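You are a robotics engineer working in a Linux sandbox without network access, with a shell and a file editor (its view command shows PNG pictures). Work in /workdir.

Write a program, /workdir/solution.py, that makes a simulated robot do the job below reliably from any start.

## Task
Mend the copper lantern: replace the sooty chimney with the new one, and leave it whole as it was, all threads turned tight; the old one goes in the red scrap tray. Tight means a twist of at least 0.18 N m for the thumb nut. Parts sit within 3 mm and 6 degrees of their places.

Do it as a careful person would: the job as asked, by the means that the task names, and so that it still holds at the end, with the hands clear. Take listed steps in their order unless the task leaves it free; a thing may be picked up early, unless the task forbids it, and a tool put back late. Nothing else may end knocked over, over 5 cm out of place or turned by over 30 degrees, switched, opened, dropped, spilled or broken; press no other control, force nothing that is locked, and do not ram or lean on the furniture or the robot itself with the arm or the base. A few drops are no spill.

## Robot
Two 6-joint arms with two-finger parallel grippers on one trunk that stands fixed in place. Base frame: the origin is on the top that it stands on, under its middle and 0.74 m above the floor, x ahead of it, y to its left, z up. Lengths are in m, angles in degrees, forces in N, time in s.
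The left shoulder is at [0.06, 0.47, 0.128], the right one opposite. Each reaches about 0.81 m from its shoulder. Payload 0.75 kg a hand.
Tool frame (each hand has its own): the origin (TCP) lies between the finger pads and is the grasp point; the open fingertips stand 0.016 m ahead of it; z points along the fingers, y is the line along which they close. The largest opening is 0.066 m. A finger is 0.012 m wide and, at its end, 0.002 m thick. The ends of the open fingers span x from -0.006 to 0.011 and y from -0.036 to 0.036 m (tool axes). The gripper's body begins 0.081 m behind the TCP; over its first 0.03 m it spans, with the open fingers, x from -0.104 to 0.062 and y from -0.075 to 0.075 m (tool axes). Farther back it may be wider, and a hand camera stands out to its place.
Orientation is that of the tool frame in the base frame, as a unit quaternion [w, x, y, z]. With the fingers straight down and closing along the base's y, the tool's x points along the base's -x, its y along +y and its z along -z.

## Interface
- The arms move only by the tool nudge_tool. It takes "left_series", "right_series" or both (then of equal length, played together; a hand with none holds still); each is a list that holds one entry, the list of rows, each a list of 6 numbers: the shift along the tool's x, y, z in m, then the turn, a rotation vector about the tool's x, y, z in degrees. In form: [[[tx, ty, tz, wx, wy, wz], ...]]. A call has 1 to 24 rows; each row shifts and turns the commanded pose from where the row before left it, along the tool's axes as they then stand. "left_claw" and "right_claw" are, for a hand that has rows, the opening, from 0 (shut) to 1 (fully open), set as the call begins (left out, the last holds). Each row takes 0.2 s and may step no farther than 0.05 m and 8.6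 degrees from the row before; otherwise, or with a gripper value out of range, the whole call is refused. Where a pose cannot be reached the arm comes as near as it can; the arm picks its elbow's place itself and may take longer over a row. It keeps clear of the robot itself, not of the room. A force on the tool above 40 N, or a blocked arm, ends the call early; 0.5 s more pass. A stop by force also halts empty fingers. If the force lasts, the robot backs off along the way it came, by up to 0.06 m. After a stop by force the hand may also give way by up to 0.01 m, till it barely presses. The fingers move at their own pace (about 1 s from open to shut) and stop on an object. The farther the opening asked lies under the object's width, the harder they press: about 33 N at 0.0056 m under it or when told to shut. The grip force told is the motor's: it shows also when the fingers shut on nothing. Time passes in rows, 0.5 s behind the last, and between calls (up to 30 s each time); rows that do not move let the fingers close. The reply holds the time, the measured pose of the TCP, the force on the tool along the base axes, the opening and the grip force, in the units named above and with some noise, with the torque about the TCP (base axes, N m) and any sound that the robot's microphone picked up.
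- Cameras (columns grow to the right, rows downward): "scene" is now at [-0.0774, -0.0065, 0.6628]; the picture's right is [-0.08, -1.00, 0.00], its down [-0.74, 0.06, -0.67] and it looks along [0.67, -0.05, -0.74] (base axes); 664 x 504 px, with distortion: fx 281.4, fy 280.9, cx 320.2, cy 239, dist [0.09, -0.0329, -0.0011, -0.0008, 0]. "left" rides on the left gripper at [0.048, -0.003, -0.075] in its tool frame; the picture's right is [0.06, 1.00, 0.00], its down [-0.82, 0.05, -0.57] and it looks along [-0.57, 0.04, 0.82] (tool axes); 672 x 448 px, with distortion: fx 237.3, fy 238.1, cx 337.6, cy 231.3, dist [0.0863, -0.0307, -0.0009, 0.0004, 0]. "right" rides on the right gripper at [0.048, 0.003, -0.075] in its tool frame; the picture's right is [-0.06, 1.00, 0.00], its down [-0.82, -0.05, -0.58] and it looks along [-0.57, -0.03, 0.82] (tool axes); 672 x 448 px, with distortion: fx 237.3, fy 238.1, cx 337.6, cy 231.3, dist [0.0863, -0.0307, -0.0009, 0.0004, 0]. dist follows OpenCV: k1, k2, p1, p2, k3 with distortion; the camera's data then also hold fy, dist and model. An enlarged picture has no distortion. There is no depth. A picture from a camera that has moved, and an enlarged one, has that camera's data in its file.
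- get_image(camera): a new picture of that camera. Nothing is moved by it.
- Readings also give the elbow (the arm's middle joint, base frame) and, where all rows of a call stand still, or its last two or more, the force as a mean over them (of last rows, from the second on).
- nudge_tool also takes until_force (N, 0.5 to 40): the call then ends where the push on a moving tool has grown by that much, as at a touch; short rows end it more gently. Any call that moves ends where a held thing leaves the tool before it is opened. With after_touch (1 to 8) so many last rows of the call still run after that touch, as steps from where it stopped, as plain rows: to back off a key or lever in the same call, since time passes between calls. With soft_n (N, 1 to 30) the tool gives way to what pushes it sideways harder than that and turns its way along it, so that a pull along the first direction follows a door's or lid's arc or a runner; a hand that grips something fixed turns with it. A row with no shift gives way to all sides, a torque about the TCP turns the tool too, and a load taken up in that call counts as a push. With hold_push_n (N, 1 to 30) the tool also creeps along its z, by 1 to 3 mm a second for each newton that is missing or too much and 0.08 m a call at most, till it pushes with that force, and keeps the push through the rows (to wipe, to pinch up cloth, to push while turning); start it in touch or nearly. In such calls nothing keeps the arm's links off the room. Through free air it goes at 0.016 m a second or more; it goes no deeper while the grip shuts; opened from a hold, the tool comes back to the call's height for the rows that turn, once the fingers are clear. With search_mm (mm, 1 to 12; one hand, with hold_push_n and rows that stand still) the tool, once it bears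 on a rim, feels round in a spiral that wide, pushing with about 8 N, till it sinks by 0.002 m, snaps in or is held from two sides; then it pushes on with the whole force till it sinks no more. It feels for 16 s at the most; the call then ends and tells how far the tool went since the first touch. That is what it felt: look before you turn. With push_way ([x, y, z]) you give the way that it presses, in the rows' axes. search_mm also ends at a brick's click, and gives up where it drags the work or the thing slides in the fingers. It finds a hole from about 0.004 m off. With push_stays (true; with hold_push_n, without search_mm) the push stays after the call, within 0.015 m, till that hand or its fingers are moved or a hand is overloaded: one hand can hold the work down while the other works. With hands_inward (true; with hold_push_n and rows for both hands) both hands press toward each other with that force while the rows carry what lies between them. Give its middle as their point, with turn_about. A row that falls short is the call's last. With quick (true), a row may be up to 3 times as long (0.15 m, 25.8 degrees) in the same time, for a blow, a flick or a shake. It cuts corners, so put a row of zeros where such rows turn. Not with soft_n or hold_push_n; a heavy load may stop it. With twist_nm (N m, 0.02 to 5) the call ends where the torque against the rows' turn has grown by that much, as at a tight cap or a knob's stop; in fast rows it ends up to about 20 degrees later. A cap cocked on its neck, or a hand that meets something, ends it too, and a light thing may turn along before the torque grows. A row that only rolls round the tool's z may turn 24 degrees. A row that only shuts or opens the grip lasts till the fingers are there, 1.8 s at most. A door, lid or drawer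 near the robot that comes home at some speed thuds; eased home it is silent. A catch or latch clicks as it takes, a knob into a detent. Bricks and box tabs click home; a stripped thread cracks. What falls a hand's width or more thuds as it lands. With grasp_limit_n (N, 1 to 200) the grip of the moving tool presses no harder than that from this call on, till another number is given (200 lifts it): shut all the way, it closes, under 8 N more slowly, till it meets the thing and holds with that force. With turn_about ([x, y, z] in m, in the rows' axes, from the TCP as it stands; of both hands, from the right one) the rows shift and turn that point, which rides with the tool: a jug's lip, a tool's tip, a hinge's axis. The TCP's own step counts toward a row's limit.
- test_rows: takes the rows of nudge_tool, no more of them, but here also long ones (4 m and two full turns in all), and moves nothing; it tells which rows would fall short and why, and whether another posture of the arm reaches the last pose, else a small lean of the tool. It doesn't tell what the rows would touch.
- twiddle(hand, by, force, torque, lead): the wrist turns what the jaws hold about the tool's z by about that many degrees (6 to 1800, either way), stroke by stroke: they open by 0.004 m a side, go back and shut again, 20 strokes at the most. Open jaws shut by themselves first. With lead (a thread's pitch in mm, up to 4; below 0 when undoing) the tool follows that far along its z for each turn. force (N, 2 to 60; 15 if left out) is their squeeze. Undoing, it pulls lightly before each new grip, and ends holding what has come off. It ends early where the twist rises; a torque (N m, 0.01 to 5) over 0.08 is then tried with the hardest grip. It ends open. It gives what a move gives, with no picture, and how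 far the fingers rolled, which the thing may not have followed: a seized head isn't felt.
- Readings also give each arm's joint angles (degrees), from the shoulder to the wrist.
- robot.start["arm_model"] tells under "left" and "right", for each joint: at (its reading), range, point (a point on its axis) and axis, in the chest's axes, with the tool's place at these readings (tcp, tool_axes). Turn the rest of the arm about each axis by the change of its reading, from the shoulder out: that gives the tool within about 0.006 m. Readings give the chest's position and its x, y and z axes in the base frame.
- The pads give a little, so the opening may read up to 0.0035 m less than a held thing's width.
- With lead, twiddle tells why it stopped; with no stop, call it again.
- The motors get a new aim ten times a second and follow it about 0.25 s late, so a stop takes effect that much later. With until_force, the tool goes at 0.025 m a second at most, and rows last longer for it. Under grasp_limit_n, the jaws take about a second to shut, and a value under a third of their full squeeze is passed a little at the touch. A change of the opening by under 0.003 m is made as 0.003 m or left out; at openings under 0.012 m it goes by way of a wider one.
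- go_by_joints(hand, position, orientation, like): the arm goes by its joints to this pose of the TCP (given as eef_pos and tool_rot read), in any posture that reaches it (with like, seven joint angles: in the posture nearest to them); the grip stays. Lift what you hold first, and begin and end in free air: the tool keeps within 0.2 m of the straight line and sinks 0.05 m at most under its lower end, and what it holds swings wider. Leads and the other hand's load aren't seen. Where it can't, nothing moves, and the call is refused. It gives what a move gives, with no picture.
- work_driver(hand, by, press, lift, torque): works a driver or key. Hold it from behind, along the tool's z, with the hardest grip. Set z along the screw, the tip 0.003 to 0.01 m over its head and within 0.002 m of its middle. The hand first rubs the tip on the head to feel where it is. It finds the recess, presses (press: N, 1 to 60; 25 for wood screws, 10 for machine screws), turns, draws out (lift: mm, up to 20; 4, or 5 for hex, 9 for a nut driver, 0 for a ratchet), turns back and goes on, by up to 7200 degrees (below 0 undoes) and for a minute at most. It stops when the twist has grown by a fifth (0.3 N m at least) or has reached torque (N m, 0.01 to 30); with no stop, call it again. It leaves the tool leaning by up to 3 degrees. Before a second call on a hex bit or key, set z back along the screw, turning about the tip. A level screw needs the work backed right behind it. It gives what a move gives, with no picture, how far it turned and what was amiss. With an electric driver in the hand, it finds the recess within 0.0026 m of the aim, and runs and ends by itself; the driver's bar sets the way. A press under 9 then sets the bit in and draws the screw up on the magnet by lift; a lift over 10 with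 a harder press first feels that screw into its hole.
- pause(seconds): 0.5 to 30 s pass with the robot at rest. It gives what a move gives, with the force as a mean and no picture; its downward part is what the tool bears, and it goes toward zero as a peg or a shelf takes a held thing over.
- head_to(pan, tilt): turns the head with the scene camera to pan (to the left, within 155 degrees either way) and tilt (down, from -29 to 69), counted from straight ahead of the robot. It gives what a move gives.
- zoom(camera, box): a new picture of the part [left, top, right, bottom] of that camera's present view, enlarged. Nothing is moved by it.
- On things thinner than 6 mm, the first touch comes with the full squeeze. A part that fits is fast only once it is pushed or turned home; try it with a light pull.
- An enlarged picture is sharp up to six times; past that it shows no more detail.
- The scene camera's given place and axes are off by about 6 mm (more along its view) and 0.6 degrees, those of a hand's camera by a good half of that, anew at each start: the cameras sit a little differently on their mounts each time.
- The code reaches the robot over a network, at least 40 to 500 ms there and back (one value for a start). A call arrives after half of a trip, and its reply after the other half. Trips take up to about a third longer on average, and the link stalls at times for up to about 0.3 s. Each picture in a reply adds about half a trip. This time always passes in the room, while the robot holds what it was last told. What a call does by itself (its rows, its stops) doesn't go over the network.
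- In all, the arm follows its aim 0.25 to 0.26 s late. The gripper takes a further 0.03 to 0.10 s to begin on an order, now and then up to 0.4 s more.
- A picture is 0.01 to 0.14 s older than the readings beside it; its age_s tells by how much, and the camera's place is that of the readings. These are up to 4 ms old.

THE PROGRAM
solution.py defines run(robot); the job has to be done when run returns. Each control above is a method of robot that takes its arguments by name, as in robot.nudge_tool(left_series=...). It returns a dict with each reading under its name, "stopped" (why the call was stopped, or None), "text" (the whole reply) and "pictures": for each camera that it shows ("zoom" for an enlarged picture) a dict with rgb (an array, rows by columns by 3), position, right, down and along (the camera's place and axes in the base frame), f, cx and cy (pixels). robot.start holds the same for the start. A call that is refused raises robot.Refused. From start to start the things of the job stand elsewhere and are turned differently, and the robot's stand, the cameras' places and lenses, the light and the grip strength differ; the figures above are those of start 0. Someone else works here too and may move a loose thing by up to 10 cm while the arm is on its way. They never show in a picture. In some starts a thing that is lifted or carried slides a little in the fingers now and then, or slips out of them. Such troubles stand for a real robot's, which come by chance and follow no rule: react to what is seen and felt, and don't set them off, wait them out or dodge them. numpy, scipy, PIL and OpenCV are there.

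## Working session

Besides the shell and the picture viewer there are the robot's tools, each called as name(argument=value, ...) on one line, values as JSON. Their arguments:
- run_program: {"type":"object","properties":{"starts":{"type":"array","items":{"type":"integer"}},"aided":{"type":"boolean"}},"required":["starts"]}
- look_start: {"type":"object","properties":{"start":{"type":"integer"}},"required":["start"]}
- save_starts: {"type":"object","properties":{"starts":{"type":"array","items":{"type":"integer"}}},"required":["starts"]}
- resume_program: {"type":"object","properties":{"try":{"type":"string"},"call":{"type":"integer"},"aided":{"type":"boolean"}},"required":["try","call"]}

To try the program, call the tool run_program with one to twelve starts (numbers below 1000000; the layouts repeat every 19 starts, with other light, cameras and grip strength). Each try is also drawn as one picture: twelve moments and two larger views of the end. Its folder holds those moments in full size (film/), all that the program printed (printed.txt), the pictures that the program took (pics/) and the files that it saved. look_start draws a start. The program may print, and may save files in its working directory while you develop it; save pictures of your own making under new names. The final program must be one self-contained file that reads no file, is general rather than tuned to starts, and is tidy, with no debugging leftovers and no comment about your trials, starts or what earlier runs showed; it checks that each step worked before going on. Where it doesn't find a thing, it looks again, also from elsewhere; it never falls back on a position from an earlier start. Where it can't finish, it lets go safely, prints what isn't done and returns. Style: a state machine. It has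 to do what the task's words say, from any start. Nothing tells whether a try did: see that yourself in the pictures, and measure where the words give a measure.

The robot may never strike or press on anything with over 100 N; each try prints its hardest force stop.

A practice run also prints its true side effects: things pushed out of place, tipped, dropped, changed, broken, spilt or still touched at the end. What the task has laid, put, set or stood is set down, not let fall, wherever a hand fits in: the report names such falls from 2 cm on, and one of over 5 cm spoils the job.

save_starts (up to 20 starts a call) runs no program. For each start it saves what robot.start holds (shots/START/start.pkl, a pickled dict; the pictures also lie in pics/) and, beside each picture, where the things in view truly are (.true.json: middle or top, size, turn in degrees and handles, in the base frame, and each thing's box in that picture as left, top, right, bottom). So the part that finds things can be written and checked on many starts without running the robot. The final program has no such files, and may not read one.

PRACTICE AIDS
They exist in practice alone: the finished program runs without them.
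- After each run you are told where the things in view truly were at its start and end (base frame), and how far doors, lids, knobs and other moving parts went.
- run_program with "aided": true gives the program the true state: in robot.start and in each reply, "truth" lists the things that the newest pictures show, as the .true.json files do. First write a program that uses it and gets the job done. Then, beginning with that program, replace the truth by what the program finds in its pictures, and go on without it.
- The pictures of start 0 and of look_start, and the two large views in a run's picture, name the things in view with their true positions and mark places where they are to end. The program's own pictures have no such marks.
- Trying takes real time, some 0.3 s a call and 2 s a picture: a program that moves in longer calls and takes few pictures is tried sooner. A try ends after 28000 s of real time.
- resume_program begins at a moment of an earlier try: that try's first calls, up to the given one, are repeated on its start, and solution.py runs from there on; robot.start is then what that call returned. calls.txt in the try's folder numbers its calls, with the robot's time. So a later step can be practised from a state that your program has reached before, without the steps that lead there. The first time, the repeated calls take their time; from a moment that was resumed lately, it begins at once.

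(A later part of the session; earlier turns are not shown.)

```bash
cd /workdir && cat src/c_vision.py src/d_arm.py
```

```text
from b_shapes import *
# ----------------------------------------------------------------------------
# Seeing: shapes are fitted to the edges in a picture
# ----------------------------------------------------------------------------

class View:
    """A picture without distortion, and the pose of its camera (x right, y down, z along)."""

    def __init__(self, picture):
        rgb = np.ascontiguousarray(picture["rgb"], np.uint8)
        self.f, self.centre = float(picture["f"]), np.array([picture["cx"], picture["cy"]], float)
        if picture.get("dist") is not None:
            lens = np.array([[self.f, 0, self.centre[0]], [0, picture["fy"], self.centre[1]], [0, 0, 1]])
            plain = lens.copy()
            plain[1, 1] = self.f
            rgb = cv2.undistort(rgb, lens, np.array(picture["dist"], float), None, plain)
        axes = np.array([picture["right"], picture["down"], picture["along"]], float).T
        self.pose = pose(picture["position"], Rotation.from_matrix(axes).as_matrix())
        self.rgb = rgb
        self.size = np.array(rgb.shape[1::-1])
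        level = np.log(cv2.GaussianBlur(rgb.astype(np.float32), (0, 0), 0.9) + 20)
        r, g, b = cv2.split(level)
        self.tones = cv2.merge([(r + g + b) / 3, 1.5 * (r - g), (r + g) / 2 - b])

    def project(self, points):
        local = apply(inv(self.pose), points)
        return self.f * local[..., :2] / np.maximum(local[..., 2:], 1e-4) + self.centre

    def on_level(self, pixels, z):
        """Where the rays through these pixels meet the level plane at height z."""
        flat = (np.asarray(pixels, float) - self.centre) / self.f
        rays = np.concatenate([flat, np.ones(flat.shape[:-1] + (1,))], -1) @ self.pose[:3, :3].T
        return self.pose[:3, 3] + rays * (z - self.pose[2, 3]) / np.minimum(rays[..., 2:], -1e-3)

    def shows(self, points, border=4):
        pixels = self.project(points)
        return np.all((pixels > border) & (pixels < self.size - 1 - border), -1)

    def tone_at(self, points):
        columns, rows = self.project(points[self.shows(points)]).astype(int).T
        return np.median(self.tones[rows, columns], 0)

    def silhouette(self, things):
        mask = np.zeros(self.size[::-1], np.uint8)
        for shape, T in things:
            for points in shape.solids:
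                pixels = np.clip(self.project(apply(T, points)), -9999, 9999).round().astype(np.int32)
                cv2.fillConvexPoly(mask, cv2.convexHull(pixels), 1)
        return mask

    def match(self, likeness, shape, T):
        """Slides a shape on its level to where likeness is high within its silhouette and low around it."""
        inside = cv2.morphologyEx(self.silhouette([(shape, T)]), cv2.MORPH_OPEN, np.ones((3, 3)))
        if not inside.any():
            return 0.0, T
        reach = int(np.sqrt(inside.sum()) / 2) + 2
        around = cv2.dilate(inside, np.ones((reach | 1, reach | 1))) - inside
        x, y, w, h = cv2.boundingRect(around | inside)
        template = (inside / inside.sum() - around / max(around.sum(), 1))[y:y + h, x:x + w].astype(np.float32)
        window = np.pad(likeness, reach)[y:y + h + 2 * reach, x:x + w + 2 * reach]
        _, score, _, corner = cv2.minMaxLoc(cv2.matchTemplate(window, template, cv2.TM_CCORR))
        place = self.on_level(self.project(T[:3, 3]) + corner - reach, T[2, 3])
        return score, pose(place, T)

    def edge_points(self, things, others=(), spacing=5.0):
        """Points on the visible edges of things, a list of (shape, pose), with the edges' directions."""
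        eye = self.pose[:3, 3]
        points, ways = [], []
        for shape, T in things:
            a, b = (apply(T, ends) for ends in shape.outline(apply(inv(T), eye)))
            length = np.minimum(np.linalg.norm(self.project(a) - self.project(b), axis=1), 1500)
            total = np.cumsum(length)
            marks = np.arange(spacing / 2, total[-1] if len(total) else 0, spacing)
            k = np.searchsorted(total, marks)
            points.append(b[k] + (a[k] - b[k]) * ((total[k] - marks) / length[k])[:, None])
            ways.append(unit(b[k] - a[k]))
        points, ways = np.vstack(points), np.vstack(ways)
        keep = self.shows(points)
        points, ways = points[keep], ways[keep]
        for group, grow in ((things, -0.1 * MM), (others, 0.7 * MM)):
            for shape, T in group:
                keep = ~shape.hides(apply(inv(T), eye), apply(inv(T), points), grow)
                points, ways = points[keep], ways[keep]
        return points, ways

    def normals(self, points, ways):
        pixels = self.project(points)
        along = unit(self.project(points + 0.1 * MM * ways) - pixels)
        return pixels, along[:, ::-1] * [1, -1]

    def steps_across(self, pixels, normals, reach):
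        """For each pixel, the offsets along its normal and the strengths of the tone steps there."""
        offsets = np.arange(-reach - 2, reach + 3, dtype=float)
        grid = pixels[:, None] + normals[:, None] * offsets[None, :, None]
        side = (normals[:, ::-1] * [1, -1])[:, None]
        tones = sum(cv2.remap(self.tones, (grid + k * side).astype(np.float32), None, cv2.INTER_LINEAR,
                              borderMode=cv2.BORDER_REPLICATE) for k in (-2, 0, 2)) / 3
        slope = np.linalg.norm(tones[:, 2:] - tones[:, :-2], axis=2) / 2
        before, here, after = slope[:, :-2], slope[:, 1:-1], slope[:, 2:]
        peak = (here >= before) & (here > after) & (here > 0.012)
        fine = np.clip(0.5 * (before - after) / np.minimum(before - 2 * here + after, -1e-9), -0.5, 0.5)
        return offsets[2:-2] + fine, np.where(peak, here / (here + 0.03), 0)

    def best_shifts(self, pixels, normals, reach, count):
        """The shifts in the picture, up to reach pixels, that lay these edge pixels best on the picture's edges."""
        scale = int(np.clip(reach // 20, 2, 4))
        small = cv2.resize(self.tones, None, fx=1 / scale, fy=1 / scale, interpolation=cv2.INTER_AREA)
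        gx, gy = cv2.Sobel(small, -1, 1, 0, scale=1 / 8), cv2.Sobel(small, -1, 0, 1, scale=1 / 8)
        xx, yy, xy = (gx * gx).sum(2), (gy * gy).sum(2), (gx * gy).sum(2)
        field = cv2.GaussianBlur(cv2.merge([xx - yy, 2 * xy]) / (xx + yy + 0.03 ** 2)[..., None], (0, 0), 1.0)
        r = int(reach // scale) + 1
        field = np.pad(field, ((r, r), (r, r), (0, 0)))
        score = np.zeros((2 * r + 1, 2 * r + 1), np.float32)
        cells = np.clip(((pixels + 0.5) // scale).astype(int), 0, np.array(small.shape[1::-1]) - 1)
        for (u, v), (nx, ny) in zip(cells, normals):
            patch = field[v:v + 2 * r + 1, u:u + 2 * r + 1]
            score += patch[..., 0] * (nx * nx - ny * ny) + patch[..., 1] * (2 * nx * ny)
        peaks = np.argwhere(score >= cv2.dilate(score, np.ones((5, 5))))
        peaks = peaks[np.argsort(-score[peaks[:, 0], peaks[:, 1]])[:count]]
        return (peaks[:, ::-1] - r) * float(scale)

    def refine(self, things, others, frame, spread, move, widths):
        """Improves move, a shift and turn of things in the axes of frame; gives it with the share of edges met."""
        share, count = 0.0, 0
        for width in widths:
            M = frame @ pose(move[:3], rot(move[3:])) @ inv(frame)
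            points, ways = self.edge_points([(shape, M @ T) for shape, T in things], others)
            count = len(points)
            if count < 12:
                return move, 0.0, count
            pixels, normals = self.normals(points, ways)
            offsets, strength = self.steps_across(pixels, normals, int(2.5 * width + 1))
            rate = self.rates(apply(inv(M @ frame), points), frame, move)
            rate = np.einsum("ik,ikj->ij", normals, rate)
            step = np.zeros(6)
            for sigma in width * np.array([1.0, 0.85, 0.7, 0.6]):
                likely = strength * np.exp(-0.5 * ((offsets - (rate @ step)[:, None]) / sigma) ** 2)
                total = likely.sum(1) + 1e-9
                aim = (likely * offsets).sum(1) / total
                weight = total / (total + 0.15) / (2 * sigma) ** 2
                normal = rate.T @ (rate * weight[:, None]) + np.diag(spread ** -2.0)
                step = np.linalg.solve(normal, rate.T @ (weight * aim) - move * spread ** -2.0)
            move = move + step
            miss = (offsets - (rate @ step)[:, None]) / 1.5
            share = float((np.minimum(strength / 0.45, 1) * np.exp(-0.5 * miss ** 2)).max(1).mean())
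        return move, share, count

    def rates(self, local, frame, move):
        """How the pixels of these points change with each of the six numbers of move."""
        def pixels(m):
            return self.project(apply(frame @ pose(m[:3], rot(m[3:])), local))
        now = pixels(move)
        return np.stack([(pixels(move + 1e-5 * e) - now) / 1e-5 for e in np.eye(6)], -1)

    def fit(self, things, others, frame, spread, search=0.0, guesses=3):
        """Moves things as one body onto the picture's edges.

        spread is how far they may shift along (m) and turn about (rad) the axes of frame; search is how far
        off (m) they may be across the view. Gives the motion and the share of their edges that were found.
        """
        spread = np.maximum(np.array(spread, float), 1e-6)
        starts = [np.zeros(6)]
        points, ways = self.edge_points(things, others)
        if len(points) < 12:
            return np.eye(4), 0.0
        if search:
            depth = np.median(apply(inv(self.pose), points)[:, 2])
            rate = self.rates(apply(inv(frame), points), frame, starts[0]).reshape(-1, 6)
            normal = rate.T @ rate / len(points) + np.diag(spread ** -2.0) * 25
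            for shift in self.best_shifts(*self.normals(points, ways), min(search * self.f / depth, 250), guesses):
                if norm(shift) > 4:
                    starts.append(np.linalg.solve(normal, rate.T @ np.tile(shift, len(points)) / len(points)))
        tries = [self.refine(things, others, frame, spread, move, (7, 4, 2.5, 1.6)) for move in starts]
        move = max(tries, key=lambda t: t[1] * min(1.0, 1.5 * t[2] / len(points)))[0]
        move, share, _ = self.refine(things, others, frame, spread, move, (2.0, 1.3, 1.1))
        return frame @ pose(move[:3], rot(move[3:])) @ inv(frame), share


class Camera:
    def __init__(self, robot, name):
        self.robot, self.name = robot, name
        self.lens, self.error = View(robot.start["pictures"][name]), np.zeros(3)

    def picture(self, points, margin, lens=None):
        """An enlarged picture that takes in these points."""
        lens = lens or self.lens
        points = np.vstack([points + margin * way for way in np.vstack([np.eye(3), -np.eye(3)])])
        pixels = (lens.project(points) - lens.centre) * 1.04 + lens.centre
        middle = (pixels.min(0) + pixels.max(0)) / 2
        low = np.clip(np.minimum(pixels.min(0), middle - [60, 40]), [70, 0], lens.size - [190, 80])
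        high = np.clip(pixels.max(0), low + [120, 80], lens.size - [70, 0])
        view = View(self.robot.zoom(camera=self.name, box=[int(x) for x in (*low, *high)])["pictures"]["zoom"])
        view.pose = shifted(view.pose, self.error)
        return view
from c_vision import *
# ----------------------------------------------------------------------------
# The arms
# ----------------------------------------------------------------------------

JOINTS = [0, 1, 3, 4, 5, 6]
WIDEST = 66 * MM
LEAST_ELBOW = 20 * DEG
USUAL_SAG = np.radians([0, 1.0, 0.9, 0, -0.1, 0])

# How far the joints may truly be off their readings (variances): throughout, and from posture to posture.
LASTING_ERROR = np.diag(np.radians([0, 0.6, 0.7, 2.5, 2.2, 1.7]) ** 2)
PASSING_ERROR = np.diag(np.radians([0, 0.15, 0.15, 0.4, 0.4, 0.4]) ** 2)


class Trouble(Exception):
    """A step did not work out."""


class Chain:
    """The kinematics of one arm whose joints are off their readings by offsets."""

    def __init__(self, start, name):
        model, chest = start["arm_model"][name], np.array(start["chest position"])
        self.rest, self.offsets = np.radians(model["at"])[JOINTS], np.zeros(6)
        self.low, self.high = (np.radians(model["range"])[JOINTS] + [2 * DEG, -2 * DEG]).T
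        self.low[2] = LEAST_ELBOW
        self.points = np.array(model["point"])[JOINTS] + chest
        self.axes = unit(np.array(model["axis"])[JOINTS])
        self.tool = pose(model["tcp"] + chest, Rotation.from_matrix(np.array(model["tool_axes"]).T).as_matrix())
        self.shoulder, elbow, wrist = self.points[[1, 2, 4]]
        self.lengths = norm(elbow - self.shoulder), norm(wrist - elbow)
        self.wrist = apply(inv(self.tool), wrist)
        self.zero = self.rest[:3] - self.angles_to(wrist)

    def angles_to(self, wrist):
        way, (a, b) = wrist - self.shoulder, self.lengths
        d = norm(way)
        return np.array([self.axes[0, 2] * bearing(way),
                         np.arccos(way[2] / d) - np.arccos((a * a + d * d - b * b) / (2 * a * d)),
                         np.arccos((d * d - a * a - b * b) / (2 * a * b))])

    def links(self, joints):
        """The tool's pose, and a point on each joint's axis and its direction."""
        T, points, axes = np.eye(4), [], []
        for point, axis, angle in zip(self.points, self.axes, joints + self.offsets - self.rest):
            points.append(apply(T, point))
            axes.append(T[:3, :3] @ axis)
            turn = rot(axis * angle)
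            T = T @ pose(point - turn @ point, turn)
        return T @ self.tool, np.array(points), np.array(axes)

    def forward(self, joints):
        return self.links(joints)[0]

    def jacobian(self, joints, point=(0, 0, 0)):
        T, points, axes = self.links(joints)
        return np.vstack([np.cross(axes, apply(T, point) - points).T, axes.T])

    def spare_reach(self, target):
        return sum(self.lengths) - norm(apply(target, self.wrist) - self.shoulder)

    def inverse(self, target, like=None):
        """The joints that reach the target with the elbow up, and with the wrist bent the same way as in like; or None."""
        if not 0 < self.spare_reach(target) < 0.48:
            return None
        joints = np.r_[self.zero + self.angles_to(apply(target, self.wrist)), 0, 0, 0]
        straight, _, axes = self.links(joints - self.offsets)
        signs = np.sign(np.einsum("ij,ji->i", axes[3:], straight[:3, [2, 1, 2]]))
        joints[3:] = signs * Rotation.from_matrix(straight[:3, :3].T @ target[:3, :3]).as_euler("ZYZ")
        if abs(joints[3]) > 110 * DEG if like is None else like[4] < 0:
            joints[3:] = wrap(joints[3:] * [1, -1, 1] + [np.pi, 0, np.pi])
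        joints -= self.offsets
        joints += np.linalg.lstsq(self.jacobian(joints), gap(self.forward(joints), target), rcond=1e-3)[0]
        return joints if np.all((joints > self.low) & (joints < self.high)) else None


class Arm:
    """Drives one arm. Each joint rests within its play of aim + sag; both are learnt as it moves."""

    def __init__(self, robot, name):
        self.robot, self.name = robot, name
        self.motors, self.chain = Chain(robot.start, name), Chain(robot.start, name)
        self.take(robot.start)
        self.aim = self.joints - USUAL_SAG
        self.sag = USUAL_SAG.copy()
        self.play = np.radians([0.3, 0.55, 0.3, 0.1, 0.1, 0.3])
        self.errors = self.next_errors = np.zeros(6), LASTING_ERROR

    def take(self, reply):
        self.reply = reply
        joints = np.radians(reply[self.name + "_joint angles"])[JOINTS]
        miss = reply[self.name + "_eef_pos"] - self.motors.forward(joints)[:3, 3]
        rate = self.motors.jacobian(joints)[:3]
        self.joints = joints + rate.T @ np.linalg.solve(rate @ rate.T + 0.005 * np.eye(3), miss)
        self.read = self.motors.forward(self.joints)
        self.width, self.squeeze = reply[self.name + "_grip_width"], reply[self.name + "_gripper_force"]
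        self.force = np.array(reply[self.name + "_contact_force"])
        self.torque = np.array(reply[self.name + "_wrist_torque"])

    @property
    def tool(self):
        return self.chain.forward(self.joints)

    def correct(self, point, miss):
        """Sets the joints' offsets so that a point that rides with the tool rises and tilts by miss (a Kalman step)."""
        mean, doubt = self.errors
        rates = self.chain.jacobian(self.joints, point)[2:5]
        gain = rates.T @ np.linalg.inv(rates @ (doubt + PASSING_ERROR) @ rates.T)
        step = gain @ (miss + rates @ (self.chain.offsets - mean))
        self.chain.offsets = mean + (doubt + PASSING_ERROR) @ step
        self.next_errors = mean + doubt @ step, doubt - doubt @ gain @ rates @ doubt + 0.03 * PASSING_ERROR

    def move_on(self):
        """Keeps what the last correction in this posture says about the lasting offsets, and drops the rest."""
        self.errors = self.next_errors
        self.chain.offsets = self.errors[0]

    def joints_for(self, tool, near=True):
        joints = self.chain.inverse(tool, self.joints if near else None)
        if joints is None:
            raise Trouble("a pose is out of reach")
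        return joints

    def send(self, aims, opening=None, **options):
        """Commands these joint angles, one row each."""
        if opening is not None:
            options[self.name + "_claw"] = float(np.clip(opening / WIDEST, 0, 1))
        for first in range(0, len(aims), 24):
            batch = [self.aim] + list(aims[first:first + 24])
            poses = [self.motors.forward(joints) for joints in batch]
            steps = [inv(a) @ b for a, b in zip(poses, poses[1:])]
            options[self.name + "_series"] = [[np.r_[step[:3, 3], rotvec(step) / DEG].tolist() for step in steps]]
            self.take(self.robot.nudge_tool(**options))
            self.aim = batch[-1]
            if self.reply["stopped"]:
                self.aim = self.joints.copy()
                raise Trouble(self.reply["stopped"])
            if "out of reach" in self.reply["text"]:
                self.aim = self.joints - self.sag
                raise Trouble("the arm fell short of a pose")

    def jump(self, joints):
        """Commands a posture that is close by outright, so that the aim is known whatever it was."""
        read = self.motors.forward(joints)
        x, y, z, w = Rotation.from_matrix(read[:3, :3]).as_quat()
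        self.take(self.robot.go_by_joints(hand=self.name, position=read[:3, 3].tolist(), orientation=[w, x, y, z],
                                          like=np.insert(joints / DEG, 2, 0).tolist()))
        self.aim, self.sag = joints, USUAL_SAG.copy()

    def learn(self, before):
        moved, lag = self.joints - before, self.joints - self.aim
        share = 0.0 if abs(moved).max() > 5 * DEG else 0.35
        for j in range(6):
            way = np.sign(moved[j]) if abs(moved[j]) > 0.12 * DEG else np.sign(self.sag[j] - lag[j])
            extra = way * (self.sag[j] - lag[j]) - self.play[j]
            if abs(moved[j]) > 0.12 * DEG or extra > 0:
                self.sag[j] -= 0.7 * (1 - share) * way * extra
                self.play[j] = np.clip(self.play[j] + 0.7 * share * extra, 0, 2 * DEG)

    def follow(self, track, **options):
        """Leads the joints along a track of close postures, each aimed at from the far side of its play."""
        before = last = self.joints
        aims = [self.aim]
        for joints in track:
            way = np.sign(joints - last)
            aims.append(np.where(abs(joints - last) > 1e-6, joints - self.sag + way * self.play, aims[-1]))
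            last = joints
        self.send(aims[1:], **options)
        self.learn(before)

    def sweep(self, joints, speed=0.035, **options):
        """Goes to a posture, all joints together. Rows cannot lead through a straight wrist, so it jumps past that."""
        start, way = self.joints, joints - self.joints
        if start[4] * joints[4] < 0:
            before, after = np.clip((abs(start[4]) + np.array([-8, 8]) * DEG) / abs(way[4]), 0, 1)
            self.sweep(start + before * way, speed, **options)
            self.jump(start + after * way)
            way = joints - self.joints
        rates = [self.chain.jacobian(self.joints + part * way) @ way for part in np.linspace(0, 1, 5)]
        rows = max(max(norm(rate[:3]) / speed, norm(rate[3:]) / (6.5 * DEG)) for rate in rates)
        self.follow([self.joints + part * way for part in eased(rows)], **options)

    def glide(self, target, speed=0.012, **options):
        """Goes to a pose in a straight line."""
        start = self.tool
        way = gap(start, target)
        rows = max(norm(way[:3]) / speed, norm(way[3:]) / (5 * DEG))
        self.follow([self.joints_for(between(start, target, share)) for share in eased(rows)], **options)

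    def inch(self, target):
        """One small move toward the target, leaving alone the joints that need not move."""
        weights = np.array([1 / (0.2 * MM)] * 2 + [1 / (0.4 * MM)] + [1 / (0.5 * DEG)] * 3)
        jacobian = weights[:, None] * self.chain.jacobian(self.joints)
        miss = weights * gap(self.tool, target)
        free = np.ones(6, bool)
        for _ in range(2):
            step, part = np.zeros(6), jacobian[:, free]
            step[free] = np.linalg.solve(part.T @ part + np.eye(free.sum()) / (1.5 * DEG) ** 2, part.T @ miss)
            free &= np.abs(step) > 0.03 * DEG
        aim = np.where(step != 0, self.joints + step - self.sag + np.sign(step) * self.play, self.aim)
        self.send([self.aim + 0.7 * (aim - self.aim), aim])

    def settle(self, target, across=0.6 * MM, along=1.0 * MM, tries=8):
        """Closes in on a pose in free air, to within these distances across and along the vertical."""
        for _ in range(tries):
            miss = gap(self.tool, target)
            if norm(miss[:2]) < across and abs(miss[2]) < along and norm(miss[3:]) < 0.8 * DEG:
                return
            before = self.joints
            if norm(miss[:3]) > 6 * MM or norm(miss[3:]) > 3 * DEG:
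                self.glide(target)
            else:
                self.inch(target)
                self.learn(before)

    def relax(self, rows=2, **options):
        """Stays, with each joint's aim in the middle of its play so that the tool presses on nothing."""
        self.send([self.joints - self.sag] * rows, **options)

    def roll(self, angle, rate=20 * DEG, **options):
        count = int(np.ceil(abs(angle) / rate))
        self.send([self.aim + np.eye(6)[5] * angle * (k + 1) / count for k in range(count)], **options)


def eased(rows):
    """Shares of a way that takes about that many rows at full speed, starting and ending gently."""
    speeds = np.r_[0.4, np.ones(max(int(np.ceil(rows - 1)), 0)), 0.5, 0.15]
    return np.cumsum(speeds) / speeds.sum()
```

```bash
cd /workdir && cat src/e_world.py
```

```text
from d_arm import *
# ----------------------------------------------------------------------------
# What is where
# ----------------------------------------------------------------------------

BOARD_TOP, TRAY_FLOOR = 10 * MM, 4 * MM
SEEN = 0.57
PINCH = pose([3 * MM, 0, 14 * MM])

# Colours as a View's tones less those of the grey board: the middle, and how far they spread.
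COPPER = (-0.1, 0.80, 0.72), (0.90, 0.25, 0.25)
RED = (-0.2, 1.12, 0.48), (0.80, 0.40, 0.17)
BRASS = (0.0, 0.33, 0.87), (0.90, 0.20, 0.30)
AMBER = (0.05, 0.32, 0.70), (0.35, 0.26, 0.27)
GLASS = (0.8, -0.14, -0.08), (0.35, 0.14, 0.12)
SOOT = (-0.85, 0.28, 0.22), (0.95, 0.34, 0.24)


class Part:
    """A thing on the board. A lantern part has a seat on the foot, with play mm to the sides; it is guided over the
    last entry mm down to that and is clear of it lift mm higher. It is gripped grip mm above its underside, where it
    is width mm wide."""

    doubted, yaw = False, 0.0

    def __init__(self, name, shape, colour, seat=(0, 0), play=0, entry=0, lift=0, grip=0, width=0, squeeze=15, round_=True):
        self.name, self.shape, self.colour, self.squeeze, self.round = name, shape, colour, squeeze, round_
        self.seat = pose([seat[0] * MM, 0, seat[1] * MM])
        self.play, self.entry, self.lift, self.grip, self.width = np.array([play, entry, lift, grip, width]) * MM
        self.opening = min(max(self.width + 13 * MM, 30 * MM), WIDEST)
        self.base, self.local = None, None

    @property
    def known(self):
        return self.local is not None and (self.base is None or self.base.known)

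    @property
    def pose(self):
        return self.local if self.base is None else self.base.pose @ self.local

    @property
    def points(self):
        return apply(self.pose, self.shape.points)

    def put(self, local, base=None):
        """Notes that the part has this pose on base (the foot or a hand) or stands free."""
        self.local, self.base, self.doubted = local, base, False
        if local is not None:
            self.yaw = bearing(local[:3, 0])

    def nearest_seat(self):
        """The pose on the foot that is nearest to the noted one, of those that the part can have in its seat."""
        miss = gap(self.seat, self.local)
        if self.shape is NUT:
            return self.seat @ upright(miss[2] * UP, miss[5])
        return shifted(self.seat, np.clip(miss[:3], -self.play, self.play) * FLAT)

    def grasp(self, yaw, lean):
        """The tool's pose in the part's frame."""
        return pose([0, 0, self.grip], fingers_down(yaw, lean)) @ pose([0, 0, 10 * MM * np.sin(lean) ** 2]) @ inv(PINCH)

    def rests(self):
        """The poses in which the part can rest on a level top, with its middle over the origin."""
        yaws = self.yaw + np.arange(-90, 90, 15) * DEG
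        turns = [rot(UP * yaw) for yaw in ([0] if self.round else yaws)]
        if self.shape in (CHIMNEY, GLOBE):
            turns += [rot(UP * yaw) @ rot([0, np.pi / 2, 0]) for yaw in yaws]
        return [pose(-turn @ self.shape.middle * FLAT - (self.shape.points @ turn[2]).min() * UP, turn) for turn in turns]


class World:
    def __init__(self):
        self.board = None
        self.foot = Part("lantern", FOOT, COPPER, grip=60, width=5.4, squeeze=60, round_=False)
        self.tray = Part("scrap tray", TRAY, RED, round_=False)
        self.new = Part("new chimney", CHIMNEY, GLASS, (0, 38), play=3, entry=10, lift=26, grip=58, width=30)
        self.old = Part("sooty chimney", CHIMNEY, SOOT, (0, 38), play=3, entry=10, lift=26, grip=58, width=30)
        self.globe = Part("globe", GLOBE, AMBER, (0, 38), play=2, entry=10, lift=72, grip=70, width=57)
        self.cowl = Part("cowl", COWL, COPPER, (0, 122), play=3.5, entry=6, lift=6, grip=20, width=44)
        self.yoke = Part("yoke", YOKE, BRASS, (0, 162), entry=16, lift=16, grip=3, width=20, squeeze=25, round_=False)
        self.nuts = [Part("thumb nut", NUT, BRASS, (x, 167), entry=11, lift=11, grip=7, width=25, squeeze=25)
                     for x in (-ROD_X, ROD_X)]
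        self.parts = [self.foot, self.tray, self.new, self.old, self.globe, self.cowl, self.yoke] + self.nuts
        for part in self.parts[3:]:
            part.put(part.seat, self.foot)

    def group(self, base):
        """A thing with all that stands on it."""
        return [base] + [part for part in self.parts if part.base is base]

    def shapes(self, without=()):
        return [(part.shape, part.pose) for part in self.parts if part.known and part not in without]

    def inset(self, place):
        """How far a place lies within the board's edges."""
        return (BOARD_SIZE / 2 - abs(apply(inv(self.board), place)[:2])).min()

    def level(self, place):
        """The height at which a thing rests at that place."""
        return BOARD_TOP + TRAY_FLOOR if self.in_tray(place) else BOARD_TOP * (self.inset(place) > -10 * MM)

    def in_tray(self, place):
        return self.tray.known and np.all(abs(apply(inv(self.tray.pose), place)[:2]) < TRAY.points.max(0)[:2] - 8 * MM)

    @property
    def scrapped(self):
        return self.old.known and self.old.base is None and self.in_tray(apply(self.old.pose, CHIMNEY.middle))


def clearance(movers, obstacles):
    """The least distance between two lists of (shape, pose), and from the first down to the board."""
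    least = FAR
    for shape, T in movers:
        middle = apply(T, shape.middle)
        least = min(least, (shape.points @ T[2, :3]).min() + T[2, 3] - BOARD_TOP + 6 * MM)
        for other, U in obstacles:
            if norm(apply(U, other.middle) - middle) < shape.radius + other.radius + least:
                least = min(least, other.distance(apply(inv(U) @ T, shape.points)),
                            shape.distance(apply(inv(T) @ U, other.points)))
    return least


def levelled(T, motion):
    """The pose T, moved only by the level shift and the turn about the vertical that are in motion."""
    return upright([*(motion @ T)[:2, 3], T[2, 3]], rotvec(motion)[2]) @ pose(axes=T)


def find_board(view):
    """The pose of the board: the grey oblong with the most wood around it, or None."""
    pitch = 5 * MM
    places = (grid(1.2, 1.6, pitch) + [0.35, 0, BOARD_TOP]).reshape(241, 321, 3)
    warmth = cv2.remap(view.tones[..., 2].copy(), view.project(places).astype(np.float32), None, cv2.INTER_LINEAR)
    cells = grid(0.76, 0.76, pitch)
    found = []
    for yaw in np.arange(0, 180, 2) * DEG:
        inset = (BOARD_SIZE / 2 - abs(cells @ rot(UP * yaw))[:, :2]).min(1).reshape(153, 153)
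        inside, around = (inset > 0) & (inset < 40 * MM), (inset < 0) & (inset > -20 * MM)
        score = cv2.filter2D(warmth, -1, around / around.sum() - inside / inside.sum(), borderType=cv2.BORDER_CONSTANT)
        found.append((score.max(), upright(places.reshape(-1, 3)[score.argmax()], yaw)))
    score, board = max(found, key=lambda f: f[0])
    return board if score > 0.12 else None


class Search:
    """Looks over the whole board with one camera."""

    def __init__(self, world, camera, cover=()):
        self.world, self.camera, self.cover = world, camera, list(cover)
        self.view = camera.picture(apply(world.board, BOARD.points), 70 * MM)
        self.tones = self.view.tones - self.view.tone_at(apply(world.board, grid(*BOARD_SIZE * 0.9, 20 * MM)))

    def patches(self, part, others):
        """Where the part's colour shows, and where other things would hide it."""
        middle, spread = part.colour
        hidden = self.view.silhouette([thing for thing in others if thing[0] is not TRAY or part.colour is COPPER])
        return ((((self.tones - middle) / spread) ** 2).sum(2) < 1).astype(np.uint8) * (1 - hidden), hidden

    def misses(self, part):
        """Whether the part's place is in plain view and the part is not there."""
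        coloured, hidden = self.patches(part, self.world.shapes(without=[part]) + self.cover)
        inside = self.view.silhouette([(part.shape, part.pose)])
        if (inside * hidden).sum() >= 0.4 * inside.sum() or not self.view.shows(part.points).all():
            return False
        score, T = self.view.match((coloured + 0.3 * hidden).astype(np.float32), part.shape, part.pose)
        return score < 0.2 or norm(gap(part.pose, T)[:2]) > 20 * MM

    def guesses(self, part, others):
        """Poses in which the part would explain a patch of its colour, with how well; the best first."""
        view = self.view
        coloured, hidden = self.patches(part, others)
        likeness = (coloured + 0.3 * hidden).astype(np.float32)
        height = BOARD_TOP + min(part.shape.middle[2], 30 * MM)
        places = []
        for mask in (coloured * view.silhouette([(BOARD, self.world.board)]), coloured):
            _, _, stats, centres = cv2.connectedComponentsWithStats(cv2.morphologyEx(mask, cv2.MORPH_OPEN, np.ones((3, 3))))
            for place in view.on_level(centres[1 + np.argsort(-stats[1:, cv2.CC_STAT_AREA])[:6]], height):
                if self.world.inset(place) > -0.12 and all(norm(place - other) > 10 * MM for other in places):
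                    places.append(place)
        found = [view.match(likeness, part.shape, shifted(rest, place * FLAT + self.world.level(place) * UP))
                 for place in places for rest in part.rests()]
        return sorted((f for f in found if f[0] > 0.25), key=lambda f: -f[0])

    def fit(self, view, part, T):
        """Fits a standing part, with what shows on it, from the pose T. Gives the share of edges found and the pose."""
        group = self.world.group(part)
        shown = [(part.shape, T)] + [(p.shape, T @ p.local) for p in group[1:] if p.shape is not CHIMNEY]
        spread = [8 * MM, 8 * MM, 0, 0.3 * DEG, 0.3 * DEG, 0 if part.round and tilt(T) < 0.1 else 8 * DEG]
        motion, share = view.fit(shown, self.world.shapes(without=group) + self.cover, pose(apply(T, part.shape.middle)), spread, 8 * MM, 1)
        return share, levelled(T, motion)

    def find(self, part):
        """Notes where the part is and gives True, if it is in sight. A known part is only sought near where it was."""
        guesses = self.guesses(part, self.world.shapes(without=self.world.group(part)) + self.cover)
        guesses = [(score, T) for score, T in guesses if not part.known or norm(gap(part.pose, T)[:2]) < 0.15]
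        for _ in range(3):
            if not guesses:
                break
            best, place = guesses[0]
            here = [norm(apply(T - place, part.shape.middle)) < 30 * MM for _, T in guesses]
            view = self.camera.picture(apply(place, part.shape.points), 25 * MM)
            fits = [(score, *self.fit(view, part, T)) for (score, T), near in zip(guesses, here) if near and score > 0.75 * best]
            score, share, T = max(fits, key=lambda fit: fit[0] + fit[1])
            if part.shape is FOOT:
                turned = (upright(T[:3, 3], part.yaw + turn * DEG) for turn in range(-90, 90, 6))
                share, T = max((self.fit(view, part, guess) for guess in turned), key=lambda fit: fit[0])
            if share > SEEN - 0.1 * (part.colour in (GLASS, AMBER) and score > 0.45):
                part.put(T)
                return True
            guesses = [guess for guess, near in zip(guesses, here) if not near]
        return False
```

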